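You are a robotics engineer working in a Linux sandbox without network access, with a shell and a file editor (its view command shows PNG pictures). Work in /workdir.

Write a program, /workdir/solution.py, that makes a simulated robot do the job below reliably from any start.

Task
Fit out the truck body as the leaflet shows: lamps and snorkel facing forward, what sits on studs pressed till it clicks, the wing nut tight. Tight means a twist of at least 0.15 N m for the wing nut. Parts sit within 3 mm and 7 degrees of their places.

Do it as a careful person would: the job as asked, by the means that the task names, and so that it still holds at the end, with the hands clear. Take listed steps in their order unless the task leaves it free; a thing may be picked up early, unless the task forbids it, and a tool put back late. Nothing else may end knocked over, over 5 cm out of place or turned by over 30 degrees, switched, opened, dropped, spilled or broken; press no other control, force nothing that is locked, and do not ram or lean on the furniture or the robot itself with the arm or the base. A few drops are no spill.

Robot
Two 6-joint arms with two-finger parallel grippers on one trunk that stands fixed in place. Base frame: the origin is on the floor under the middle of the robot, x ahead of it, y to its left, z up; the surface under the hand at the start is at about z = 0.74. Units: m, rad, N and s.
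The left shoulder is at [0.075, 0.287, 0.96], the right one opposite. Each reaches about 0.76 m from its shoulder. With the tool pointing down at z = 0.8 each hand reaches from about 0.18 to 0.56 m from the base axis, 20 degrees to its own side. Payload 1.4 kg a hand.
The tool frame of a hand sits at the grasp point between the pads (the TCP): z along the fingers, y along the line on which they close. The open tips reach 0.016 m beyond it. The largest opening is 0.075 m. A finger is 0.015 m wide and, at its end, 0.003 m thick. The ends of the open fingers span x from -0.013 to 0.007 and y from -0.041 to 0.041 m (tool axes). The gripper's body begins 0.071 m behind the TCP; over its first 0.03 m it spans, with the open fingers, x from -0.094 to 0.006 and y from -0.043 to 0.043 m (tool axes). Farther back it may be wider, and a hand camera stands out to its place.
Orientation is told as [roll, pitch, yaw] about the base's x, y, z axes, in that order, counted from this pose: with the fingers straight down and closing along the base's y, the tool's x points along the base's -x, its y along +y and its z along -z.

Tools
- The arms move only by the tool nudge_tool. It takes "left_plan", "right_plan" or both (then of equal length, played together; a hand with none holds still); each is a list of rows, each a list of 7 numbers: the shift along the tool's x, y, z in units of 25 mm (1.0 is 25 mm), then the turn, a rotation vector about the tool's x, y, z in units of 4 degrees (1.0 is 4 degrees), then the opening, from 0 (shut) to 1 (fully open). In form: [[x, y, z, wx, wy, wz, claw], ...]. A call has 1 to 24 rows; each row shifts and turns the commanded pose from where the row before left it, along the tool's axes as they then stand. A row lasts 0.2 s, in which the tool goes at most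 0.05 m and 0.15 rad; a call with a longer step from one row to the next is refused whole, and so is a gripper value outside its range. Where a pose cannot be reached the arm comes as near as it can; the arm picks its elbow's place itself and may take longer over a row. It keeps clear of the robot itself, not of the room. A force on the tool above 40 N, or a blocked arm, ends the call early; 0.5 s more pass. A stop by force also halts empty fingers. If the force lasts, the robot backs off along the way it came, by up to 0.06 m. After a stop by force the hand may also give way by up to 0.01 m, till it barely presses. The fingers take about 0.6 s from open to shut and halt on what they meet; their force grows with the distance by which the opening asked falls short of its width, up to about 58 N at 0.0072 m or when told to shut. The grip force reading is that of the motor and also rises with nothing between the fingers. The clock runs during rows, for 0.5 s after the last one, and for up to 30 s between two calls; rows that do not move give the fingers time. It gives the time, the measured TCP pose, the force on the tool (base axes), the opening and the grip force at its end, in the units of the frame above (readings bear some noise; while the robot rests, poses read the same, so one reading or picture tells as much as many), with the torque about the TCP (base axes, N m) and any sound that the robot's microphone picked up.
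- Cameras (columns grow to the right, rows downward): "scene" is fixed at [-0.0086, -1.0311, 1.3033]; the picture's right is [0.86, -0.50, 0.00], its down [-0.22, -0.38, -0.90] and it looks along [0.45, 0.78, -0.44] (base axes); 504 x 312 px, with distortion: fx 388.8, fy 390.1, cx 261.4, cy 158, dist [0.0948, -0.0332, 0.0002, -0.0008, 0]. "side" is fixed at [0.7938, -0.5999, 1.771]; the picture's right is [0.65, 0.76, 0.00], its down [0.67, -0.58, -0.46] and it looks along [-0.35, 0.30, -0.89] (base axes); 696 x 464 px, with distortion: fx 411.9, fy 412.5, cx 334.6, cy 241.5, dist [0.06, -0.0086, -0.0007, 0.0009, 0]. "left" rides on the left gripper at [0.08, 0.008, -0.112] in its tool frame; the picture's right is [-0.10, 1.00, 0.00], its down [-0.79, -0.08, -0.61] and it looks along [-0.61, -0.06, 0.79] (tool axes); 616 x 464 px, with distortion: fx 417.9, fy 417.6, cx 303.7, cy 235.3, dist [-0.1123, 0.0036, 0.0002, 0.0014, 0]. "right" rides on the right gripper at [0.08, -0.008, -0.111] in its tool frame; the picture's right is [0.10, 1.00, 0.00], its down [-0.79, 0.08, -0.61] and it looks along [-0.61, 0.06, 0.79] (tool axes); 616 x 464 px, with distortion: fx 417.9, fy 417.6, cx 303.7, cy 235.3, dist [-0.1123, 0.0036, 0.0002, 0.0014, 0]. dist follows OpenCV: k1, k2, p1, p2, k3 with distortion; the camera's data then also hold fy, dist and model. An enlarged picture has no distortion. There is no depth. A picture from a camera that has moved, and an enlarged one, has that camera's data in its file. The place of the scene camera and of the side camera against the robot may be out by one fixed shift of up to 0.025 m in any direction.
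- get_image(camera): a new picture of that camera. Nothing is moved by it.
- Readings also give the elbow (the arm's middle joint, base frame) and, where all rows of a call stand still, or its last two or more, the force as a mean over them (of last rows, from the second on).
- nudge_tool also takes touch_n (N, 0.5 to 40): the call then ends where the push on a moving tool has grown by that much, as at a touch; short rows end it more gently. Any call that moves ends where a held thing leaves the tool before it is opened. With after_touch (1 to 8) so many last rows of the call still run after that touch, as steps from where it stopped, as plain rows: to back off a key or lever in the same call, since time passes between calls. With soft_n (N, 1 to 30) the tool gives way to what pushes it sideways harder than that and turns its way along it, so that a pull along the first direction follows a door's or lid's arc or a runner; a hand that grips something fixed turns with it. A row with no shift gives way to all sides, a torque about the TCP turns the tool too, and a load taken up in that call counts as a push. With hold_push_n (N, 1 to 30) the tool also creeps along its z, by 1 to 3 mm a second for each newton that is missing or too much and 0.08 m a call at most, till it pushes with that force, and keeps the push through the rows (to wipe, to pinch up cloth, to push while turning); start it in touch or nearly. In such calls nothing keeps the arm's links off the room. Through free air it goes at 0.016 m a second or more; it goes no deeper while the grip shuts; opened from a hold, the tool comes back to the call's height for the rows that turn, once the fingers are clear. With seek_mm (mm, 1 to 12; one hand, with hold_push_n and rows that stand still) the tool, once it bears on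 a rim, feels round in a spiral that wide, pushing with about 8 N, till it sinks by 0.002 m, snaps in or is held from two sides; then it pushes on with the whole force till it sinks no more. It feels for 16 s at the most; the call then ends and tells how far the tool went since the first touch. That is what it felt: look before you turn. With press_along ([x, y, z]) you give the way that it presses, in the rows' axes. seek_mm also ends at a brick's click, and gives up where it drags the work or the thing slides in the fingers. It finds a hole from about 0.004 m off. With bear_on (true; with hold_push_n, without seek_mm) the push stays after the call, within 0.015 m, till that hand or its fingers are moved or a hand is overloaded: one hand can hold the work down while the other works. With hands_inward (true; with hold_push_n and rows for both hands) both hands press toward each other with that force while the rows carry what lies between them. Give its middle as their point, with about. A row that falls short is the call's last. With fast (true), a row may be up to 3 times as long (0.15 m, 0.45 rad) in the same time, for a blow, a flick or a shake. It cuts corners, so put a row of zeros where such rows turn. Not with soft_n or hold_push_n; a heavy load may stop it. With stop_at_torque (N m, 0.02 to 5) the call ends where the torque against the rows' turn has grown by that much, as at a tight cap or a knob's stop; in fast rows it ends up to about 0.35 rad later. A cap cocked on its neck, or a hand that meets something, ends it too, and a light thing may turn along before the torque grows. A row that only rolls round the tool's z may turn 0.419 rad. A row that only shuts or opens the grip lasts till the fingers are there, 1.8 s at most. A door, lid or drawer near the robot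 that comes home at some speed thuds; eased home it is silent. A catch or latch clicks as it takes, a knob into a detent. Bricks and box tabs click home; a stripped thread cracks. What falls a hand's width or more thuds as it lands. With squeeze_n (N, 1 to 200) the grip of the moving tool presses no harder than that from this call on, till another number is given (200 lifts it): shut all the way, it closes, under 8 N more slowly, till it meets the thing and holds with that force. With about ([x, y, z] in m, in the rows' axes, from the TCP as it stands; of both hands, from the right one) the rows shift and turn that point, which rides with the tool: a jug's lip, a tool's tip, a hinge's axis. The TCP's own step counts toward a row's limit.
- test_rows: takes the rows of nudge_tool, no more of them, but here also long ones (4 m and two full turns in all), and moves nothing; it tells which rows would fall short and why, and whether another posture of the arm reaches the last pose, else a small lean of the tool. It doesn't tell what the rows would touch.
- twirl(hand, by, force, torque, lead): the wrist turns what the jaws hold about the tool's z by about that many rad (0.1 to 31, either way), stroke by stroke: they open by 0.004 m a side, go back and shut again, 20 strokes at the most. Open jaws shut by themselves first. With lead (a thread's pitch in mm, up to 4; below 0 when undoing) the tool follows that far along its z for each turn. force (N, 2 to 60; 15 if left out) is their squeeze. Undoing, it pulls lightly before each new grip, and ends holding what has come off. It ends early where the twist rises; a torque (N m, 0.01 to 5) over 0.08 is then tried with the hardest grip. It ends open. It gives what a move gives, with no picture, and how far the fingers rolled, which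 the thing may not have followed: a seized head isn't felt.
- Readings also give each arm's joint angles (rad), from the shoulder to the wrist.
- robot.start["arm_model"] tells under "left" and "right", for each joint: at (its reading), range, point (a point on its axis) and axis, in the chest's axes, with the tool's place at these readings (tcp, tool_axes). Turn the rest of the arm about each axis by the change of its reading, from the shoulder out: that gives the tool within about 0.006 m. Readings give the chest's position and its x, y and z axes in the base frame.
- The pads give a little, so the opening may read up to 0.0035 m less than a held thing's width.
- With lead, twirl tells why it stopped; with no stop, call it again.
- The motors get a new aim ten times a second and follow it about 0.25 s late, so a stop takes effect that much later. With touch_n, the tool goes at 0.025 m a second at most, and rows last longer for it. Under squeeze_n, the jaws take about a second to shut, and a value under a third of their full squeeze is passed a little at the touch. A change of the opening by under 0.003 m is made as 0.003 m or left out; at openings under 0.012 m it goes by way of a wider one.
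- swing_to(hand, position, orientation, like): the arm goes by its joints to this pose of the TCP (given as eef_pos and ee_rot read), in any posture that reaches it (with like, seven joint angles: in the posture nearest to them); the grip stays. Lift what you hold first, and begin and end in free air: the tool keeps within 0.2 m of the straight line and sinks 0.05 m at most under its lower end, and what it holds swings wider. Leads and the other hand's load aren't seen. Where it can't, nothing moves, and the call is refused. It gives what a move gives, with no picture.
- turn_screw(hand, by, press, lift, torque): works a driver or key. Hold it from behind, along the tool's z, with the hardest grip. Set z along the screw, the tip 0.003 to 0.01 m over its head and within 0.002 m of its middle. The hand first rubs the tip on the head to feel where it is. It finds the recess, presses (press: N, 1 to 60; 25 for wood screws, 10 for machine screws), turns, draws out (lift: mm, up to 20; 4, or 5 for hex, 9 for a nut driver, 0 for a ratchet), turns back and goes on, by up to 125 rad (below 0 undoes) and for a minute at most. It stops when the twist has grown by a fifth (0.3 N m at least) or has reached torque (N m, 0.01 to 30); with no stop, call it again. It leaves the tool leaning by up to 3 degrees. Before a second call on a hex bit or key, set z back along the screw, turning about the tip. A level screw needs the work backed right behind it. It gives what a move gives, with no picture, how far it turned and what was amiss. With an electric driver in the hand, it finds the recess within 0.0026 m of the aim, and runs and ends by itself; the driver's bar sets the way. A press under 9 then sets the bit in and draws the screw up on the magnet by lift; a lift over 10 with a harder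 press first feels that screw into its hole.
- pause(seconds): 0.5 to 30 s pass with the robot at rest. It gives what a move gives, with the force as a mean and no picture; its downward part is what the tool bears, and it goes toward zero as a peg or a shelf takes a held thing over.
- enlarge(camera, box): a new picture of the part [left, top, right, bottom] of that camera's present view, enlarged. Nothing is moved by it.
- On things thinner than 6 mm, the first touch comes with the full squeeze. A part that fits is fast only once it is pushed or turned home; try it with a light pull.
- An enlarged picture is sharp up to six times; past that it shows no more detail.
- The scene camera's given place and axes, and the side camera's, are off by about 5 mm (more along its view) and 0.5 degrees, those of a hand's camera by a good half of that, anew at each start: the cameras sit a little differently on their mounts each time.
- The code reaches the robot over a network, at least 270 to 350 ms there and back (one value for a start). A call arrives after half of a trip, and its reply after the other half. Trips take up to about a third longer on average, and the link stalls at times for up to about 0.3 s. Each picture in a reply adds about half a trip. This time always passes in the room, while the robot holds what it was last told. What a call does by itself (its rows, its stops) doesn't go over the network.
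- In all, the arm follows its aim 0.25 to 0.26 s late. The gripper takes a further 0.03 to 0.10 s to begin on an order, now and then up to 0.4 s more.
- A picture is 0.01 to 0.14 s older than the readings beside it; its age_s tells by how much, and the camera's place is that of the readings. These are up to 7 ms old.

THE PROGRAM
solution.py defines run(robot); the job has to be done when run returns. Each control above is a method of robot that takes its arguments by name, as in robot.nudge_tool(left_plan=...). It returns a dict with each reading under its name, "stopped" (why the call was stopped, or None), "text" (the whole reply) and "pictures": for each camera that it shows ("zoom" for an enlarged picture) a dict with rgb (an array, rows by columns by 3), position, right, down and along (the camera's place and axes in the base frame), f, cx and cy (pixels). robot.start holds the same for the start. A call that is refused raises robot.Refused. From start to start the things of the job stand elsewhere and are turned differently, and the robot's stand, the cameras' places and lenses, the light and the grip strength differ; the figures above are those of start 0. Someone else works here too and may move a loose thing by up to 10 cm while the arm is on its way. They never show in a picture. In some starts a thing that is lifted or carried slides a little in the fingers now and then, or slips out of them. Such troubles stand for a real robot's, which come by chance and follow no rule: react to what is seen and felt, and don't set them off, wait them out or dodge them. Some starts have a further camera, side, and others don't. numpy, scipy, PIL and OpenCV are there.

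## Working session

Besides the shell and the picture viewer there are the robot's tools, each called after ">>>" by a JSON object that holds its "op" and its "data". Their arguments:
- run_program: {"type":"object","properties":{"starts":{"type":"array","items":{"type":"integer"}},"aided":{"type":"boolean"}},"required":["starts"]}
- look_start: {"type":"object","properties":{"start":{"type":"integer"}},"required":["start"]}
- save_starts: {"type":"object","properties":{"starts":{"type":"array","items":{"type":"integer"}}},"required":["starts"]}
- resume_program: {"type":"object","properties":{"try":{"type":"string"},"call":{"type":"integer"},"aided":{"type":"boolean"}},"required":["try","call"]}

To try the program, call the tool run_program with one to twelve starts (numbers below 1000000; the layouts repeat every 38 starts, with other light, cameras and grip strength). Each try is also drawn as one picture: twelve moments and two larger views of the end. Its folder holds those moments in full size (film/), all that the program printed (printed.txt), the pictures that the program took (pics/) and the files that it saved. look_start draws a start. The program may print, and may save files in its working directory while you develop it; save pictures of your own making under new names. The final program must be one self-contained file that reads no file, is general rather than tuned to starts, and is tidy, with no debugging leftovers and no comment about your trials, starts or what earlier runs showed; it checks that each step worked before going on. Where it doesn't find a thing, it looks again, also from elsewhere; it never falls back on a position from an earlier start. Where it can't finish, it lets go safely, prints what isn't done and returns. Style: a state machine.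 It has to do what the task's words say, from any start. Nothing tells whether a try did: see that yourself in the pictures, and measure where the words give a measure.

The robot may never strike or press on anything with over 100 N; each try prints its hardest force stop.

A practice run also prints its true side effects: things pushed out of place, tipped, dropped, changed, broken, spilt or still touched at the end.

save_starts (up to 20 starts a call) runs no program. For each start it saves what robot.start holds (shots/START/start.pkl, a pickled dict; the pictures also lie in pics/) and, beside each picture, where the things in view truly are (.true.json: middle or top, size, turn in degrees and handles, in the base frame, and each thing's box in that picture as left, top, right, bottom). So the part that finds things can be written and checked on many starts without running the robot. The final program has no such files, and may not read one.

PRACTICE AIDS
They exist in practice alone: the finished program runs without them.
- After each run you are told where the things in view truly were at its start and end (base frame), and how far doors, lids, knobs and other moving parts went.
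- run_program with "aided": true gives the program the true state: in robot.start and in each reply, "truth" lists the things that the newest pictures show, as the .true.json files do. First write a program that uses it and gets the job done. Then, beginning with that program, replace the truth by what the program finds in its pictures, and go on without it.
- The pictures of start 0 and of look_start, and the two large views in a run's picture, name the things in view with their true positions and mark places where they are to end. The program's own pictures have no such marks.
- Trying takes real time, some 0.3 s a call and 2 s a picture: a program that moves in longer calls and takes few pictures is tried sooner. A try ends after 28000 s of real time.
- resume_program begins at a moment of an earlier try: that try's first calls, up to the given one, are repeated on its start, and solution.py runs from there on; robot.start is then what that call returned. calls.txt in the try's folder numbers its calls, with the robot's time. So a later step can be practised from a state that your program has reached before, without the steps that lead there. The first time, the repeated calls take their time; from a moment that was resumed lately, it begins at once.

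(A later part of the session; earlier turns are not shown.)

```bash
cd /workdir && cat src/f_world.py
```

```text
# ---------------------------------------------------------------- what is where: one Kalman filter over arms, cameras and things

def jaw(side, width):
    return [((corners + width / 2 / MM * Y) * (1, side, 1), paint, edges) for corners, paint, edges in finger()]


PALM, FINGERS = Shape(palm()), [Shape(jaw(side, 0)) for side in SIDES]
GLIMPSE = 0.45  # how well a thing's edges must match a picture for it to count as seen


def spread_of(position, angle):
    """A covariance from standard deviations in mm and degrees."""
    return np.diag(np.r_[np.broadcast_to(position, 3) * MM, np.broadcast_to(angle, 3) * DEG] ** 2)


def spread_about(place, point, position, angle):
    """The same for turns about a point and along the world's axes, told in the axes of a pose."""
    change = adjoint(inv(place) @ shift(point))
    return change @ spread_of(position, angle) @ change.T


def resting(solid, rotation, spot, height=TABLE_Z):
    """The pose in which a solid lies on a level top with its middle over a spot."""
    bottom = (rotation[..., 2, :] @ solid.corners.T).min(-1, keepdims=True)
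    return poses(rotation, np.concatenate([spot[..., :2] - (rotation @ solid.middle)[..., :2], height - bottom], -1))


def settled(kind, place, height=TABLE_Z):
    """The nearest pose in which a thing can lie."""
    options = [(rest, place @ twin) for rest in kind.lies for twin in kind.twins]
    rest, turned = max(options, key=lambda option: option[0][2] @ option[1][2, :3])
    turn = turned[:3, :3] @ rest.T
    rotation = rot_z(np.arctan2(turn[1, 0] - turn[0, 1], turn[0, 0] + turn[1, 1])) @ rest @ turned[:3, :3].T @ place[:3, :3]
    return resting(kind.solid, rotation, carry(place, kind.solid.middle), height)


def lying_spread(solid, place, position, yaw, tilt=0.3):
    return spread_about(place, carry(place, solid.middle), (position, position, 0.2), (tilt, tilt, yaw))


class Frame:
    """An uncertain pose that rides on a parent: an arm, another frame, or the world (None)."""

    def __init__(self, world, parent, local, spread):
        self.parent, self.local, self.slots = parent, local, world.claim(self, spread)

    def correct(self, step):
        self.local = self.local @ pose_of(step)

    @property
    def pose(self):
        return self.local if self.parent is None else self.parent.pose @ self.local

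    def slopes(self, size):
        slopes = np.zeros((6, size)) if self.parent is None else adjoint(inv(self.local)) @ self.parent.slopes(size)
        slopes[:, self.slots] += np.eye(6)
        return slopes


class Thing(Frame):
    def __init__(self, world, name, local):
        super().__init__(world, None, local, spread_of(100, 30))
        self.name, self.kind, self.solid = name, KINDS[name], KINDS[name].solid
        self.home, self.faith = local, 0  # how much speaks for its facing the way it is thought to
        self.likeness = self.kind.likeness  # less is asked of it each time that it has to be found anew
        world.things.append(self)

    @property
    def middle(self):
        return carry(self.pose, self.solid.middle)

    @property
    def bottom(self):
        return carry(self.pose, self.solid.corners)[:, 2].min()

    @property
    def foot(self):
        return self.kind.feet(self.pose).mean(0)

    def misfit(self, seat):
        """How far the worst of its pegs is beside and above its place at a pose, and by what angle it leans."""
        misses = self.kind.feet(self.pose) - self.kind.feet(seat)
        return norm(misses[:, :2], axis=1).max(), misses[:, 2].max(), np.arccos(np.clip(self.pose[2, 2], -1, 1))

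    def rides_on(self, frame):
        return self is frame or self.parent is frame or (isinstance(self.parent, Thing) and self.parent.rides_on(frame))


class Camera(Frame):
    def __init__(self, world, name, picture, arm):
        self.name, self.gain, self.lens = name, None, {key: picture[key] for key in ('f', 'cx', 'cy')}
        self.size = np.array(np.shape(picture['rgb'])[1::-1])
        self.given = camera_pose(picture) if arm is None else inv(arm.read) @ camera_pose(picture)
        super().__init__(world, arm, self.given, spread_of(16, 0.6) if arm is None else spread_of(2.5, 0.3))

    def view(self, picture):
        view = View(picture, self.gain)
        view.camera, self.gain = self, view.gain
        view.offset = inv(self.given if self.parent is None else self.parent.read @ self.given) @ camera_pose(picture)
        return view

    def pixels(self, points):
        return points[..., :2] / np.maximum(points[..., 2:], 1e-3) * self.lens['f'] + (self.lens['cx'], self.lens['cy'])


class Arm:
    """An arm's readings, and how its tool truly lies off them: by joint offsets, play, a tilt, a shift and a wandering rest."""
    DOUBTS = np.r_[0.012, 0.012, 0.02, 0.03, 0.03, 0.03, [0.0015] * 6, [0.004] * 3, [0.018] * 3, [0.0013] * 3, [0.004] * 3]

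    def __init__(self, world, hand, reply):
        self.hand, self.errors, self.slots = hand, np.zeros(len(self.DOUBTS)), world.claim(self, np.diag(self.DOUBTS ** 2))
        self.q, self.play = read_posture(reply, hand), np.zeros(6)
        self.aim, self.learnt, self.opening, self.adrift = self.q, np.zeros((2, 6)), OPEN, True
        self.held, self.hold = None, 0.0
        self.note(reply)

    def note(self, reply):
        """Takes in the readings and tells how far the joints went."""
        self.read, self.width = read_pose(reply, self.hand), reply[self.hand + '_width']
        self.force = np.array(reply.get(self.hand + '_mean force', reply[self.hand + '_ft_force']))
        self.moment = np.array(reply[self.hand + '_moment'])
        before, self.q = self.q, read_posture(reply, self.hand)
        self.play = (self.play + (self.q - before) / 0.002).clip(-1, 1)
        return norm(self.q - before)

    @property
    def emptied(self):
        return self.width < 0.3 * self.hold

    def leads(self, q, ways):
        """How far each joint's aim must lead to move it one way (1, -1) against its friction, or to leave it at ease (0)."""
        reach = UPPER_ARM * np.sin(q[1]) + FOREARM * np.sin(q[1] + q[2] - BEND)
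        friction = np.array([0.006, max(0.074 * reach - 0.006, 0.006), 0.013, 0.017, 0.017, 0.012])
        return ways * friction + ((1 + ways) * self.learnt[0] + (1 - ways) * self.learnt[1]) / 2

    def aims(self, postures):
        """Aims that lead the joints through closely spaced postures, and the ways in which they last move."""
        at, ways, aims = self.q, np.zeros(6), []
        for q in postures:
            at, ways = q, np.where(np.abs(q - at) > 1e-5, np.sign(q - at), ways)
            aims.append(q + self.leads(q, ways))
        return aims, ways

    def learn(self, wanted, ways):
        self.learnt += 0.35 * np.array([ways > 0, ways < 0]) * (wanted - self.q).clip(-0.015, 0.015)
        self.learnt = 0.97 * self.learnt.clip(-0.04, 0.04)

    def correct(self, step):
        self.errors = self.errors + step

    def effects(self, q):
        """The tool's pose as read, and the shift and turn (world axes) that each error gives it."""
        points, axes, tool = chain(self.hand, q)
        joints = np.concatenate([np.cross(axes, tool[..., None, :3, 3] - points), axes], -1)
        plain = np.broadcast_to(np.eye(6), joints.shape)
        return tool, np.concatenate([joints, joints * self.play[:, None], plain, plain], -2)

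    def tool(self, q):
        tool, effects = self.effects(q)
        return displaced(tool, self.errors @ effects)

    def posture(self, tool):
        """The readings at which the tool truly has this pose, and their distance from the joints' limits."""
        q, margin = backward(self.hand, tool)
        for _ in range(3):
            q, margin = backward(self.hand, displaced(tool, -self.errors @ self.effects(q)[1]))
        return q, margin

    @property
    def pose(self):
        return self.tool(self.q)

    def slopes(self, size):
        slopes = np.zeros((6, size))
        slopes[:, self.slots] = adjoint(pose(self.pose[:3, :3].T)) @ self.effects(self.q)[1].T
        return slopes

    def balls(self):
        return np.vstack([placed(self.pose, hand_balls(self.width)), link_balls(self.hand, self.q)])


def displaced(tools, steps):
    spins = Rotation.from_rotvec(steps[..., 3:].reshape(-1, 3)).as_matrix().reshape(steps.shape[:-1] + (3, 3))
    return poses(spins @ tools[..., :3, :3], tools[..., :3, 3] + steps[..., :3])


class World:
    def __init__(self, start):
        self.spread, self.owners, self.things, self.lost = np.zeros((0, 0)), [], [], []
        self.arms = {hand: Arm(self, hand, start) for hand in HANDS}
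        self.cameras = {name: Camera(self, name, picture, self.arms.get(name)) for name, picture in start['pictures'].items()}
        self.grid, self.span = None, np.zeros((2, 2))

    def claim(self, owner, spread):
        first = len(self.spread)
        self.spread = block_diag(self.spread, spread)
        self.owners.append(owner)
        return slice(first, len(self.spread))

    def note(self, reply):
        for arm in self.arms.values():
            kept, rest = np.exp(-arm.note(reply) / 0.6), slice(arm.slots.stop - 6, arm.slots.stop)
            arm.errors[-6:] *= kept
            self.spread[rest] *= kept
            self.spread[:, rest] *= kept
            self.spread[rest, rest] += (1 - kept ** 2) * np.diag(arm.DOUBTS[-6:] ** 2)

    def doubt(self, frame, spread):
        self.spread[frame.slots, frame.slots] += spread

    def put(self, frame, parent, local, spread):
        """Forgets what was known of a frame and places it anew."""
        frame.parent, frame.local = parent, local
        self.spread[frame.slots], self.spread[:, frame.slots] = 0, 0
        self.doubt(frame, spread)

    def relabel(self, thing, twin):
        """Turns a thing's axes to others in which it is the same."""
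        change, thing.local = adjoint(inv(twin)), thing.local @ twin
        self.spread[thing.slots] = change @ self.spread[thing.slots]
        self.spread[:, thing.slots] = self.spread[:, thing.slots] @ change.T

    def lay(self, thing, camera, height=TABLE_Z, blur=2.5):
        """Takes a thing to have come to rest, within some mm of the line on which a camera now has it."""
        place = settled(thing.kind, thing.pose, height)
        self.put(thing, None, place, lying_spread(thing.solid, place, 100, 30, thing.kind.wobble))
        sight = np.r_[unit(thing.middle - camera.pose[:3, 3]) @ place[:3, :3], 0, 0, 0]
        spread = spread_about(place, thing.middle, blur, (90, 90, 3)) + 0.01 * np.outer(sight, sight)
        self.fuse(camera, thing, inv(camera.pose) @ place, inv(spread))

    def lose(self, thing):
        """Leaves a thing, and what rides on it, out of account till it is found again."""
        self.hand_over(thing, None)
        thing.likeness = max(thing.likeness - 0.03, GLIMPSE)
        self.lost += [one for one in self.things if one.rides_on(thing)]
        self.things = [one for one in self.things if one not in self.lost]

    def admit(self, name, place):
        """A thing that has been found, for the first time or again."""
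        known = [thing for thing in self.lost if thing.name == name and thing.parent is None]
        if not known:
            return Thing(self, name, place)
        known[0].local = place
        self.things += [one for one in self.lost if one.rides_on(known[0])]
        self.lost = [one for one in self.lost if one not in self.things]
        return known[0]

    def between(self, base, frame):
        """The pose of a frame in another, and its slopes with all that is uncertain."""
        size = len(self.spread)
        if base is None:
            return frame.pose, frame.slopes(size)
        place = inv(base.pose) @ frame.pose
        return place, frame.slopes(size) - adjoint(inv(place)) @ base.slopes(size)

    def spread_between(self, base, frame):
        slopes = self.between(base, frame)[1]
        return slopes @ self.spread @ slopes.T

    def hand_over(self, frame, parent):
        """Lets a frame ride on another parent from now on."""
        frame.local, slopes = self.between(parent, frame)
        frame.parent = parent
        self.spread[frame.slots] = slopes @ self.spread
        self.spread[:, frame.slots] = self.spread @ slopes.T

    def fuse(self, base, frame, measured, information, pull=np.zeros(6)):
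        """Takes in a measurement of a frame's pose in another."""
        total = np.zeros(len(self.spread))
        for _ in range(3):
            place, slopes = self.between(base, frame)
            shared = self.spread @ slopes.T
            gain = shared @ inv(np.eye(6) + information @ slopes @ shared)
            step = gain @ (information @ (slopes @ total - step_of(inv(measured) @ place)) + pull) - total
            total += step
            for owner in self.owners:
                owner.correct(step[owner.slots])
        self.spread -= gain @ information @ shared.T
        self.spread = (self.spread + self.spread.T) / 2

    def obstacles(self, *left_out):
        things = self.things + [thing for thing in self.lost if thing.name == 'truck' or thing.parent is not None]
        solids = [(thing.solid, thing.pose) for thing in things if not any(thing.rides_on(frame) for frame in left_out)]
        return solids + [STAND]

    def named(self, name):
        return [thing for thing in self.things if thing.name == name]

    def table(self):
        """The table's axes, and the corners of a part of it that is sure: where its grid showed or things stood, and to both sides of the leaflet."""
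        axes = self.grid.pose if self.grid else np.eye(4)
        feet = [carry(inv(axes) @ thing.home, thing.solid.corners[(thing.solid.corners @ thing.home[2, :3]).argsort()[:8]]) for thing in self.things]
        sides = [carry(inv(axes), leaflet.middle) + 0.56 * side * Y for leaflet in self.named('leaflet') for side in SIDES]
        sure = np.vstack([np.vstack(feet + sides)[:, :2], self.span])
        return axes, sure.min(0), sure.max(0)

    def inland(self, points):
        """How far within that part some points are."""
        axes, low, high = self.table()
        flat = carry(inv(axes), points)[..., :2]
        return np.minimum(flat - low, high - flat).min(-1)

    # -------- pictures

    def scene(self, eye):
        """The things, then each hand's palm and two fingers, then the robot's stand, as a camera at this pose has them."""
        scene = [(thing.solid, thing.pose) for thing in self.things]
        for arm in self.arms.values():
            tool = arm.pose
            scene += [(PALM, tool)] + [(shape, tool @ shift(side * Y * arm.width / 2)) for shape, side in zip(FINGERS, SIDES)]
        return [(shape, inv(eye) @ place) for shape, place in scene] + [(KINDS['stand'].solid, inv(eye))]

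    def expose(self, view):
        """Evens out the camera's exposure by the paints that the view should show."""
        eye = view.camera.pose @ view.offset
        pixels = view.size * (np.indices((24, 24)).reshape(2, -1).T + 0.5) / 24
        rays = view.rays(pixels)
        _, which, _, paint, _ = cast(self.scene(eye), rays)
        spots = on_plane(inv(eye) @ shift(TABLE_Z * Z), rays)[:, :2]
        known = np.where(which < 0, (np.abs(spots - (0.5, -0.1)) < (0.25, 0.55)).all(1), which < len(self.things))
        weights = known / PAINT_SPREADS[paint, 0] ** 2 * np.where(PAINT_TONES[paint, 0] > 5, 1, 0.2)
        if known.sum() > 40:
            ratios = (np.exp(PAINT_TONES[paint, 0]) - 42) / (view.colours(pixels).sum(1) + 3)
            order = ratios.argsort()
            view.brighten(np.clip(ratios[order[np.searchsorted(weights[order].cumsum(), 0.4 * weights.sum())]], 0.5, 1.5))
            view.factor = ratios[order[np.searchsorted(weights[order].cumsum(), 0.4 * weights.sum())]]  # dev

    def accept(self, view, frame, match, floor, offset=np.eye(4)):
        """Fuses a match in a view, allowing for the faults of the model."""
        soften, change = inv(np.eye(6) + match.information @ floor), adjoint(inv(offset))
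        self.fuse(view.camera, frame, view.offset @ match.place @ inv(offset),
                  change.T @ soften @ match.information @ change, change.T @ soften @ match.pull)

    def see_grid(self, view):
        eye, floor = view.camera.pose @ view.offset, spread_of(0.2, 0.03)
        if self.grid is None:
            match = GridMatch(view, inv(eye) @ shift((0.45, 0, TABLE_Z)), spread_of((300, 300, 15), (4, 4, 30)), self.scene(eye))
            if match.quality < 0.5 or match.length < 100:
                return False
            found = eye @ match.place
            self.grid = Frame(self, None, pose(rot_z(vector_of(found[:3, :3])[2]), (*found[:2, 3], TABLE_Z)), spread_of((100, 100, 0), (0, 0, 20)))
        else:
            spread = self.spread_between(view.camera, self.grid) + spread_of(0.5, 0.1)
            match = GridMatch(view, inv(eye) @ self.grid.pose, spread, self.scene(eye))
            log('   grid', view.camera.name, match.quality, match.length, getattr(match, 'surprise', 0))  # dev
            if match.quality < 0.5 or match.length < 80 or match.surprise > 35:
                return False
            if max(spread[0, 0], spread[1, 1]) > (0.2 * PITCH) ** 2:  # one line may be taken for the next
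                floor = spread_of((500, 500, 0.2), 0.03)
            else:
                self.span = np.sort(np.vstack([self.span, 0.98 * match.span]), 0)[[0, -1]]
        self.accept(view, self.grid, match, floor)
        return True

    def see_fingers(self, view):
        """Sets a hand's camera right against the fingers that it shows, if they are wide open."""
        arm, floor = view.camera.parent, spread_of(0.3, 0.3)
        if arm.width < 0.04 or arm.held is not None:
            return
        jaws = Shape([piece for side in SIDES for piece in jaw(side, arm.width)])
        scene = [(shape, inv(view.camera.local @ view.offset)) for shape in (jaws, PALM)]
        spread = self.spread_between(view.camera, arm) + 4 * floor
        match = Match(view, scene, 0, spread, search(view, scene, 0, spread)[0])
        log('   finger', arm.hand, match.quality, match.length, match.surprise, (carry(view.camera.local @ view.offset @ match.place, 0.016 * Z) - 0.016 * Z) / MM)  # dev
        if match.quality > 0.55:
            self.accept(view, arm, match, floor)

    def see(self, view, thing, least=GLIMPSE):
        """Looks for a thing where it should be: True if it is there, False if not, None if it is out of sight."""
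        scene, index = self.scene(view.camera.pose @ view.offset), self.things.index(thing)
        outline = Outline(view, scene, index, 150)
        if len(outline) < 12:
            return None
        middle = outline.points.mean(0)
        flaw = 0.25 * MM / norm(outline.points.std(0))  # by this share the part of it that is in view may differ from its model
        sight = np.r_[middle - inv(scene[index][1])[:3, 3], 0, 0, 0]
        floor = spread_about(np.eye(4), middle, 0.15, np.hypot(0.05, flaw / DEG)) + flaw ** 2 * np.outer(sight, sight)
        spread = self.spread_between(view.camera, thing) + floor
        slopes = outline.slopes(view, scene[index][1])[1]
        wide = np.einsum('ni,ij,nj->n', slopes, spread, slopes).mean() > 2.5 ** 2
        guesses = [None] + ([search(view, scene, index, spread)[0]] if wide else [])
        match = max((Match(view, scene, index, spread, guess) for guess in guesses), key=lambda match: match.quality - 0.005 * match.surprise)
        log('   see', view.camera.name, thing.name, 'wide' * int(wide), match.quality, match.length / MM, match.surprise, step_of(inv(scene[index][1]) @ match.place) * UNITS)  # dev
        if match.length < min(1.2 * thing.solid.radius, 0.1):
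            return None
        if match.quality < least or match.surprise > 30:
            return False
        self.accept(view, thing, match, floor)
        return True
```

```bash
cd /workdir && for r in runs/05[5-9]_*; do echo "== $r $(grep -c TROUBLE $r/log.txt) $(tail -1 $r/printed.txt 2>/dev/null | cut -c1-80)"; grep TROUBLE $r/log.txt | cut -c8-100 | sed 's/^ *//' | sort | uniq -c | sort -rn | head -5; done 2>&1 | head -170
```

```text
== runs/055_start42 13 t 2851.0 cpu 361 pics 483 fitted 15 failures 12.5
      8 TROUBLE choose no way to move the board was found
      3 TROUBLE fetch the fingers missed the nut
      1 TROUBLE tow the right arm cannot reach there
      1 TROUBLE fetch the lamp is not where it was
== runs/055_start44 13 t 3473.0 cpu 782 pics 714 fitted 9 failures 12.5
      7 TROUBLE choose no winch was found
      2 TROUBLE choose no bull bar was found
      1 TROUBLE put_down the bull bar is not where it was
      1 TROUBLE fit the left arm was stopped
      1 TROUBLE fetch the left arm does not get where it should
== runs/055_start48 7 t 4231.8 cpu 408 pics 618 fitted 17 failures 6.0
      2 TROUBLE fetch the right arm does not get where it should
      1 TROUBLE tow the left arm does not get where it should
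      1 TROUBLE fit the bull bar did not go into its place
      1 TROUBLE fetch the nut is not where it was
      1 TROUBLE fetch the lamp is not where it was
== runs/055_start53 11 t 3993.8 cpu 381 pics 581 fitted 17 failures 10.5
      5 TROUBLE fetch the fingers missed the nut
      2 TROUBLE put_down the right arm was stopped
      2 TROUBLE fetch the left arm does not get where it should
      1 TROUBLE fit the left arm was stopped
      1 TROUBLE fetch the nut is not where it was
== runs/055_start55 13 t 4186.0 cpu 428 pics 621 fitted 15 failures 12.5
      3 TROUBLE check the snorkel did not click
      2 TROUBLE fetch no free way for the left arm
      1 TROUBLE recover no free place for the snorkel was found
      1 TROUBLE fit the snorkel did not go into its place
      1 TROUBLE fit the left arm was stopped
== runs/055_start56 4 t 4238.6 cpu 373 pics 596 fitted 17 failures 3.5
      1 TROUBLE fit the bull bar did not go into its place
      1 TROUBLE fetch the lamp is not where it was
      1 TROUBLE choose no way to move the board was found
      1 TROUBLE choose no free place for the board was found
== runs/055_start58 12 t 4776.8 cpu 497 pics 719 fitted 17 failures 10.5
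      4 TROUBLE fetch the fingers missed the board
      2 TROUBLE fetch the lamp is not where it was
      2 TROUBLE clear no free place for the board was found
      1 TROUBLE recover the left arm cannot reach that far
      1 TROUBLE fit the right arm does not get where it should
== runs/055_start60 13 t 4263.8 cpu 414 pics 670 fitted 16 failures 12.0
      6 TROUBLE choose no nut was found
      1 TROUBLE tow the left arm was stopped
      1 TROUBLE recover the left arm was stopped
      1 TROUBLE fit the truck is not where it was
      1 TROUBLE fit the fuel can did not go into its place
== runs/056_start40 2 t 3939.6 cpu 405 pics 494 fitted 17 failures 2
      2 TROUBLE tow the left arm does not get where it should
== runs/056_start47 4 t 3496.4 cpu 400 pics 432 fitted 17 failures 3.5
      2 TROUBLE tow the left arm does not get where it should
      1 TROUBLE fetch the water can is not where it was
      1 TROUBLE fetch the left arm does not get where it should
== runs/056_start49 0 
== runs/056_start50 0 
== runs/056_start51 9 t 3193.7 cpu 441 pics 390 fitted 16 failures 9
      7 TROUBLE choose no hold on the board was found
      1 TROUBLE tow the left arm does not get where it should
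      1 TROUBLE put_down the right arm was stopped
== runs/056_start54 3 t 4268.6 cpu 441 pics 512 fitted 17 failures 2.5
      1 TROUBLE fit the left arm does not get where it should
      1 TROUBLE fetch the lamp is not where it was
      1 TROUBLE check the water can does not sit in its place
== runs/056_start57 4 t 3663.1 cpu 422 pics 447 fitted 17 failures 4
      1 TROUBLE tow the left arm does not get where it should
      1 TROUBLE fetch the left arm does not get where it should
      1 TROUBLE fetch the fingers missed the snorkel
      1 TROUBLE choose no hold on the board was found
== runs/056_start63 3 t 3789.0 cpu 414 pics 484 fitted 17 failures 2.5
      1 TROUBLE tow the left arm was stopped
      1 TROUBLE fetch the right arm does not get where it should
      1 TROUBLE fetch the rack is not where it was
== runs/056_start64 0 
== runs/056_start65 14 t 3025.8 cpu 694 pics 466 fitted 7 failures 12.0
      7 TROUBLE choose no free place for the board was found
      2 TROUBLE fetch the snorkel is not where it was
      2 TROUBLE fetch the board is not where it was
      2 TROUBLE choose no snorkel was found
      1 TROUBLE put_down something is in the way of the board
== runs/056_start72 0 
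== runs/056_start74 0 
== runs/057_start102 1 t 2943.4 cpu 274 pics 411 fitted 17 failures 1
      1 TROUBLE fetch the right arm does not get where it should
== runs/057_start110 13 t 3826.2 cpu 304 pics 527 fitted 17 failures 12.5
      9 TROUBLE tow the right arm was stopped
      1 TROUBLE tow the right arm does not get where it should
      1 TROUBLE put_down the left arm cannot reach that far
      1 TROUBLE fit the bull bar did not go into its place
      1 TROUBLE fetch the cooler is not where it was
== runs/057_start112 0 t 3175.6 cpu 282 pics 478 fitted 17 failures 0
== runs/057_start61 4 t 3671.6 cpu 327 pics 501 fitted 17 failures 3.5
      1 TROUBLE fit the lamp did not go into its place
      1 TROUBLE fetch the right arm does not get where it should
      1 TROUBLE fetch the lamp is not where it was
      1 TROUBLE fetch the fingers missed the snorkel
== runs/057_start62 4 t 3666.2 cpu 338 pics 526 fitted 17 failures 3.5
      2 TROUBLE fetch the right arm cannot reach there
      1 TROUBLE tow the right arm was stopped
      1 TROUBLE fetch the snorkel is not where it was
== runs/057_start66 4 t 3927.8 cpu 354 pics 590 fitted 17 failures 3.5
      2 TROUBLE fetch the right arm does not get where it should
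      1 TROUBLE fit the left arm does not get where it should
      1 TROUBLE fetch the lamp is not where it was
== runs/057_start87 14 t 2693.6 cpu 544 pics 480 fitted 9 failures 12.0
      7 TROUBLE choose no hold on the board was found
      2 TROUBLE fetch the board is not where it was
      1 TROUBLE tow the right arm was stopped
      1 TROUBLE put_down the bull bar is not where it was
      1 TROUBLE fetch the fingers missed the board
== runs/057_start88 6 t 3994.3 cpu 315 pics 515 fitted 17 failures 5.5
      2 TROUBLE screw the left arm does not get where it should
      2 TROUBLE fit the fuel can did not go into its place
      1 TROUBLE fetch the snorkel is not where it was
      1 TROUBLE fetch the right arm does not get where it should
== runs/058_start103 3 t 4211.2 cpu 348 pics 577 fitted 17 failures 3
      1 TROUBLE put_down the right arm was stopped
      1 TROUBLE put_down something is in the way of the winch
      1 TROUBLE fetch the right arm does not get where it should
== runs/058_start125 8 t 3274.4 cpu 393 pics 478 fitted 16 failures 8
      6 TROUBLE choose no hold on the board was found
      1 TROUBLE fetch the right arm does not get where it should
      1 TROUBLE fetch the fingers missed the board
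== runs/058_start67 5 t 3619.8 cpu 312 pics 497 fitted 17 failures 4.5
      3 TROUBLE fit the right arm cannot reach that far
      1 TROUBLE fit the snorkel did not go into its place
      1 TROUBLE fetch the lamp is not where it was
== runs/058_start69 2 t 3378.0 cpu 271 pics 482 fitted 17 failures 1.0
      1 TROUBLE fetch the cooler is not where it was
      1 TROUBLE fetch the board is not where it was
== runs/058_start70 14 t 3902.7 cpu 386 pics 582 fitted 16 failures 13.0
      9 TROUBLE recover the right arm does not get where it should
      1 TROUBLE put_down the bull bar is not where it was
      1 TROUBLE put_down something is in the way of the lamp
      1 TROUBLE fetch the winch is not where it was
      1 TROUBLE fetch the left arm does not get where it should
== runs/058_start71 6 t 4043.0 cpu 362 pics 612 fitted 17 failures 4.5
      1 TROUBLE tow the right arm was stopped
      1 TROUBLE fetch the snorkel is not where it was
      1 TROUBLE fetch the nut is not where it was
      1 TROUBLE fetch the fingers missed the nut
      1 TROUBLE fetch the fingers missed the bull bar
== runs/058_start73 4 t 3891.1 cpu 339 pics 545 fitted 17 failures 4
      2 TROUBLE fetch the fingers missed the nut
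      1 TROUBLE tow the right arm was stopped
      1 TROUBLE fetch the left arm does not get where it should
== runs/058_start75 15 t 3359.9 cpu 365 pics 478 fitted 16 failures 14.5
      6 TROUBLE choose no hold on the nut was found
      4 TROUBLE fetch the fingers missed the nut
      1 TROUBLE fit the left arm was stopped
      1 TROUBLE fit the cooler did not go into its place
      1 TROUBLE fetch the cooler is not where it was
== runs/059_start113 0 t 3720.4 cpu 285 pics 548 fitted 17 failures 0
== runs/059_start163 1 t 3303.0 cpu 260 pics 450 fitted 17 failures 0.5
      1 TROUBLE fetch the winch is not where it was
== runs/059_start77 2 t 3083.9 cpu 234 pics 429 fitted 17 failures 1.5
      1 TROUBLE fetch the nut is not where it was
      1 TROUBLE fetch the fingers missed the nut
== runs/059_start78 3 t 3437.6 cpu 285 pics 500 fitted 17 failures 3
      3 TROUBLE fetch the left arm does not get where it should
== runs/059_start81 5 t 3836.2 cpu 287 pics 532 fitted 17 failures 4.5
      1 TROUBLE put_down the left arm was stopped
      1 TROUBLE fit the left arm does not get where it should
      1 TROUBLE fit the left arm cannot reach that far
      1 TROUBLE fit the fuel can is not in the fingers as it should be
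      1 TROUBLE fetch the nut is not where it was
== runs/059_start83 17 t 3171.5 cpu 744 pics 450 fitted 9 failures 16.0
     11 TROUBLE choose no free place for the rack was found
      3 TROUBLE choose no rack was found
      1 TROUBLE fetch the snorkel is not where it was
      1 TROUBLE fetch the rack is not where it was
      1 TROUBLE check the rack does not sit in its place
```

```bash
cd /workdir && sed -n 1560,1604p runs/059_start83/log.txt | cut -c1-200; sed -n 962,978p runs/059_start83/log.txt | cut -c1-200; ls runs/059_start83/*.z | head -30; tail -5 runs/059_start83/calls.txt
```

```text
1791.8    see left water can  0.78 198.14 0.49 [-0.15 -0.57 -0.64 0.01 -0.36 0.24]
1791.8    see left extinguisher  0.65 125.62 3.23 [-0.45 1.65 -2.52 0.54 -0.82 -0.13]
1791.8    see left nut  0.71 107.87 3.59 [-0.99 -1.18 -0.25 -0.95 1.70 1.19]
1791.8    see left lamp  0.76 125.75 1.70 [0.31 -0.25 0.47 0.37 -1.16 0.08]
1791.8    case 113
1791.8   identify left ('rack', 'tyre', 'snorkel') [0.18 0.38 0.75] rack q 0.52 l 1.60 shown 0.41 room -5.70 [0.13 0.39 0.77]
1791.8    -> v289_1791_left.jpg
1791.8    -> v290_1791_left.jpg
1791.8 scan right [-0.65 0.25 1.32 1.45 1.54 0.68] 2.03 51.96 ['rack']
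1808.9    grid right 0.86 1080.25 0.29
1808.9    see right bull bar  0.71 146.90 12.33 [3.37 1.22 0.86 0.26 0.68 -0.11]
1808.9    case 114
1808.9   identify right ('rack', 'tyre', 'snorkel') [0.22 -0.84 0.75] rack q 0.60 l 0.67 shown 0.83 room 40.00 [0.28 -0.76 0.77]
1808.9    see right rack wide 0.59 522.51 0.09 [-0.72 -0.18 -0.97 -0.78 0.54 0.31]
1808.9    -> v291_1808_right.jpg
1808.9    -> v292_1808_right.jpg
1808.9 == keep 728 0  wall 1354 cpu 513 span [-0.20 -0.65 0.40 0.65]
1808.9 BERTH [0.38 0.11] [0.38 0.11] []
1808.9 PLAN rack direct inf best inf further 0.00 take 0.88 final 0.15 478
1808.9 PLAN rescue rack 1.96 inf
1808.9 TROUBLE choose no free place for the rack was found
1808.9 == keep 728 0  wall 1368 cpu 526 span [-0.20 -0.65 0.40 0.65]
1808.9 BERTH [0.38 0.11] [0.38 0.11] []
1808.9 PLAN rack direct inf best inf further 0.00 take 0.88 final 0.15 465
1808.9 PLAN rescue rack 1.98 inf
1808.9 TROUBLE choose no free place for the rack was found
1808.9 == keep 728 0  wall 1387 cpu 542 span [-0.20 -0.65 0.40 0.65]
1808.9 BERTH [0.38 0.11] [0.38 0.11] []
1808.9 PLAN rack direct inf best inf further 0.00 take 0.88 final 0.15 484
1808.9 PLAN rescue rack 1.98 inf
1808.9 TROUBLE choose no free place for the rack was found
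1808.9 == keep 728 0  wall 1403 cpu 557 span [-0.20 -0.65 0.40 0.65]
1808.9 BERTH [0.38 0.11] [0.38 0.11] []
1808.9 PLAN rack direct inf best inf further 0.00 take 0.88 final 0.15 475
1808.9 PLAN rescue rack 1.97 inf
1808.9 TROUBLE choose no free place for the rack was found
1808.9 == keep 728 0  wall 1421 cpu 572 span [-0.20 -0.65 0.40 0.65]
1808.9 BERTH [0.38 0.11] [0.38 0.11] []
1808.9 PLAN rack direct inf best inf further 0.00 take 0.88 final 0.15 472
1808.9 PLAN rescue rack 1.97 inf
1808.9 TROUBLE choose no free place for the rack was found
1808.9 == keep 728 0  wall 1439 cpu 588 span [-0.20 -0.65 0.40 0.65]
1808.9 BERTH [0.38 0.11] [0.38 0.11] []
1808.9 PLAN snorkel direct 0.20 best 0.20 further 0.00 take 0.04 final 0.09 1
1808.9 TAKE snorkel right (0, 0, 22) [0.00 1 0] lean 7.54 q [-0.05 0.51 2.07 0.46 1.62 0.59]
1075.1    -> v187_1075_right.jpg
1075.1 scan left [-0.47 0.45 0.96 1.21 1.54 1.77] 2.92 55.55 ['rack']
1084.2    grid left 0.91 1873.67 11.33
1084.2    see left leaflet  0.74 202.29 48.95 [0.36 0.25 -0.46 0.07 0.65 -1.27]
1084.2    see left truck  0.52 1375.38 35.90 [-0.97 1.25 -0.28 0.60 0.59 -0.13]
1084.2    see left snorkel  0.89 199.02 0.36 [-0.56 1.13 -1.11 -0.18 0.25 -0.04]
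1084.2    see left winch  0.76 48.64 0.55 [4.10 4.06 4.16 -0.40 -0.08 0.15]
1084.2    see left lamp  0.52 136.21 2.77 [-8.26 -4.08 8.60 -0.25 -0.98 0.16]
1084.2    see left lamp  0.21 130.37 3.46 [-5.10 -2.09 -5.69 0.67 0.44 -0.23]
1084.2    case 59
1084.2   identify left ('rack', 'tyre', 'snorkel') [0.50 0.13 0.75] rack q 0.76 l 2.18 shown 0.30 room -27.77 [0.43 0.04 0.76]
1084.2    -> v188_1084_left.jpg
1084.2    -> v189_1084_left.jpg
1084.2 == keep 502 0  wall 744 cpu 188 span [-0.20 -0.65 0.37 0.65]
1084.2 BERTH [0.38 0.08] [0.38 0.12] ['water can']
1084.2 PLAN water can direct inf best 2.45 further 2.02 take 0.06 final 0.03 61
1084.2 TAKE water can left (0, 0, 33) [1 0 0] lean 15.09 q [0.20 0.58 1.90 0.46 1.40 -0.75]
runs/059_start83/c001_identify.z
runs/059_start83/c002_identify.z
runs/059_start83/c003_identify.z
runs/059_start83/c004_identify.z
runs/059_start83/c005_identify.z
runs/059_start83/c006_identify.z
runs/059_start83/c007_identify.z
runs/059_start83/c008_identify.z
runs/059_start83/c009_identify.z
runs/059_start83/c010_identify.z
runs/059_start83/c011_identify.z
runs/059_start83/c012_identify.z
runs/059_start83/c013_identify.z
runs/059_start83/c014_identify.z
runs/059_start83/c015_identify.z
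runs/059_start83/c016_identify.z
runs/059_start83/c017_identify.z
runs/059_start83/c018_identify.z
runs/059_start83/c019_identify.z
runs/059_start83/c020_identify.z
runs/059_start83/c021_identify.z
runs/059_start83/c022_identify.z
runs/059_start83/c023_identify.z
runs/059_start83/c024_identify.z
runs/059_start83/c025_identify.z
runs/059_start83/c026_identify.z
runs/059_start83/c027_identify.z
runs/059_start83/c028_identify.z
runs/059_start83/c029_identify.z
runs/059_start83/c030_identify.z
1309 3164.3 s nudge_tool
1310 3164.7 s get_image
1311 3167.3 s nudge_tool
1312 3168.8 s nudge_tool
1313 3171.5 s nudge_tool
```

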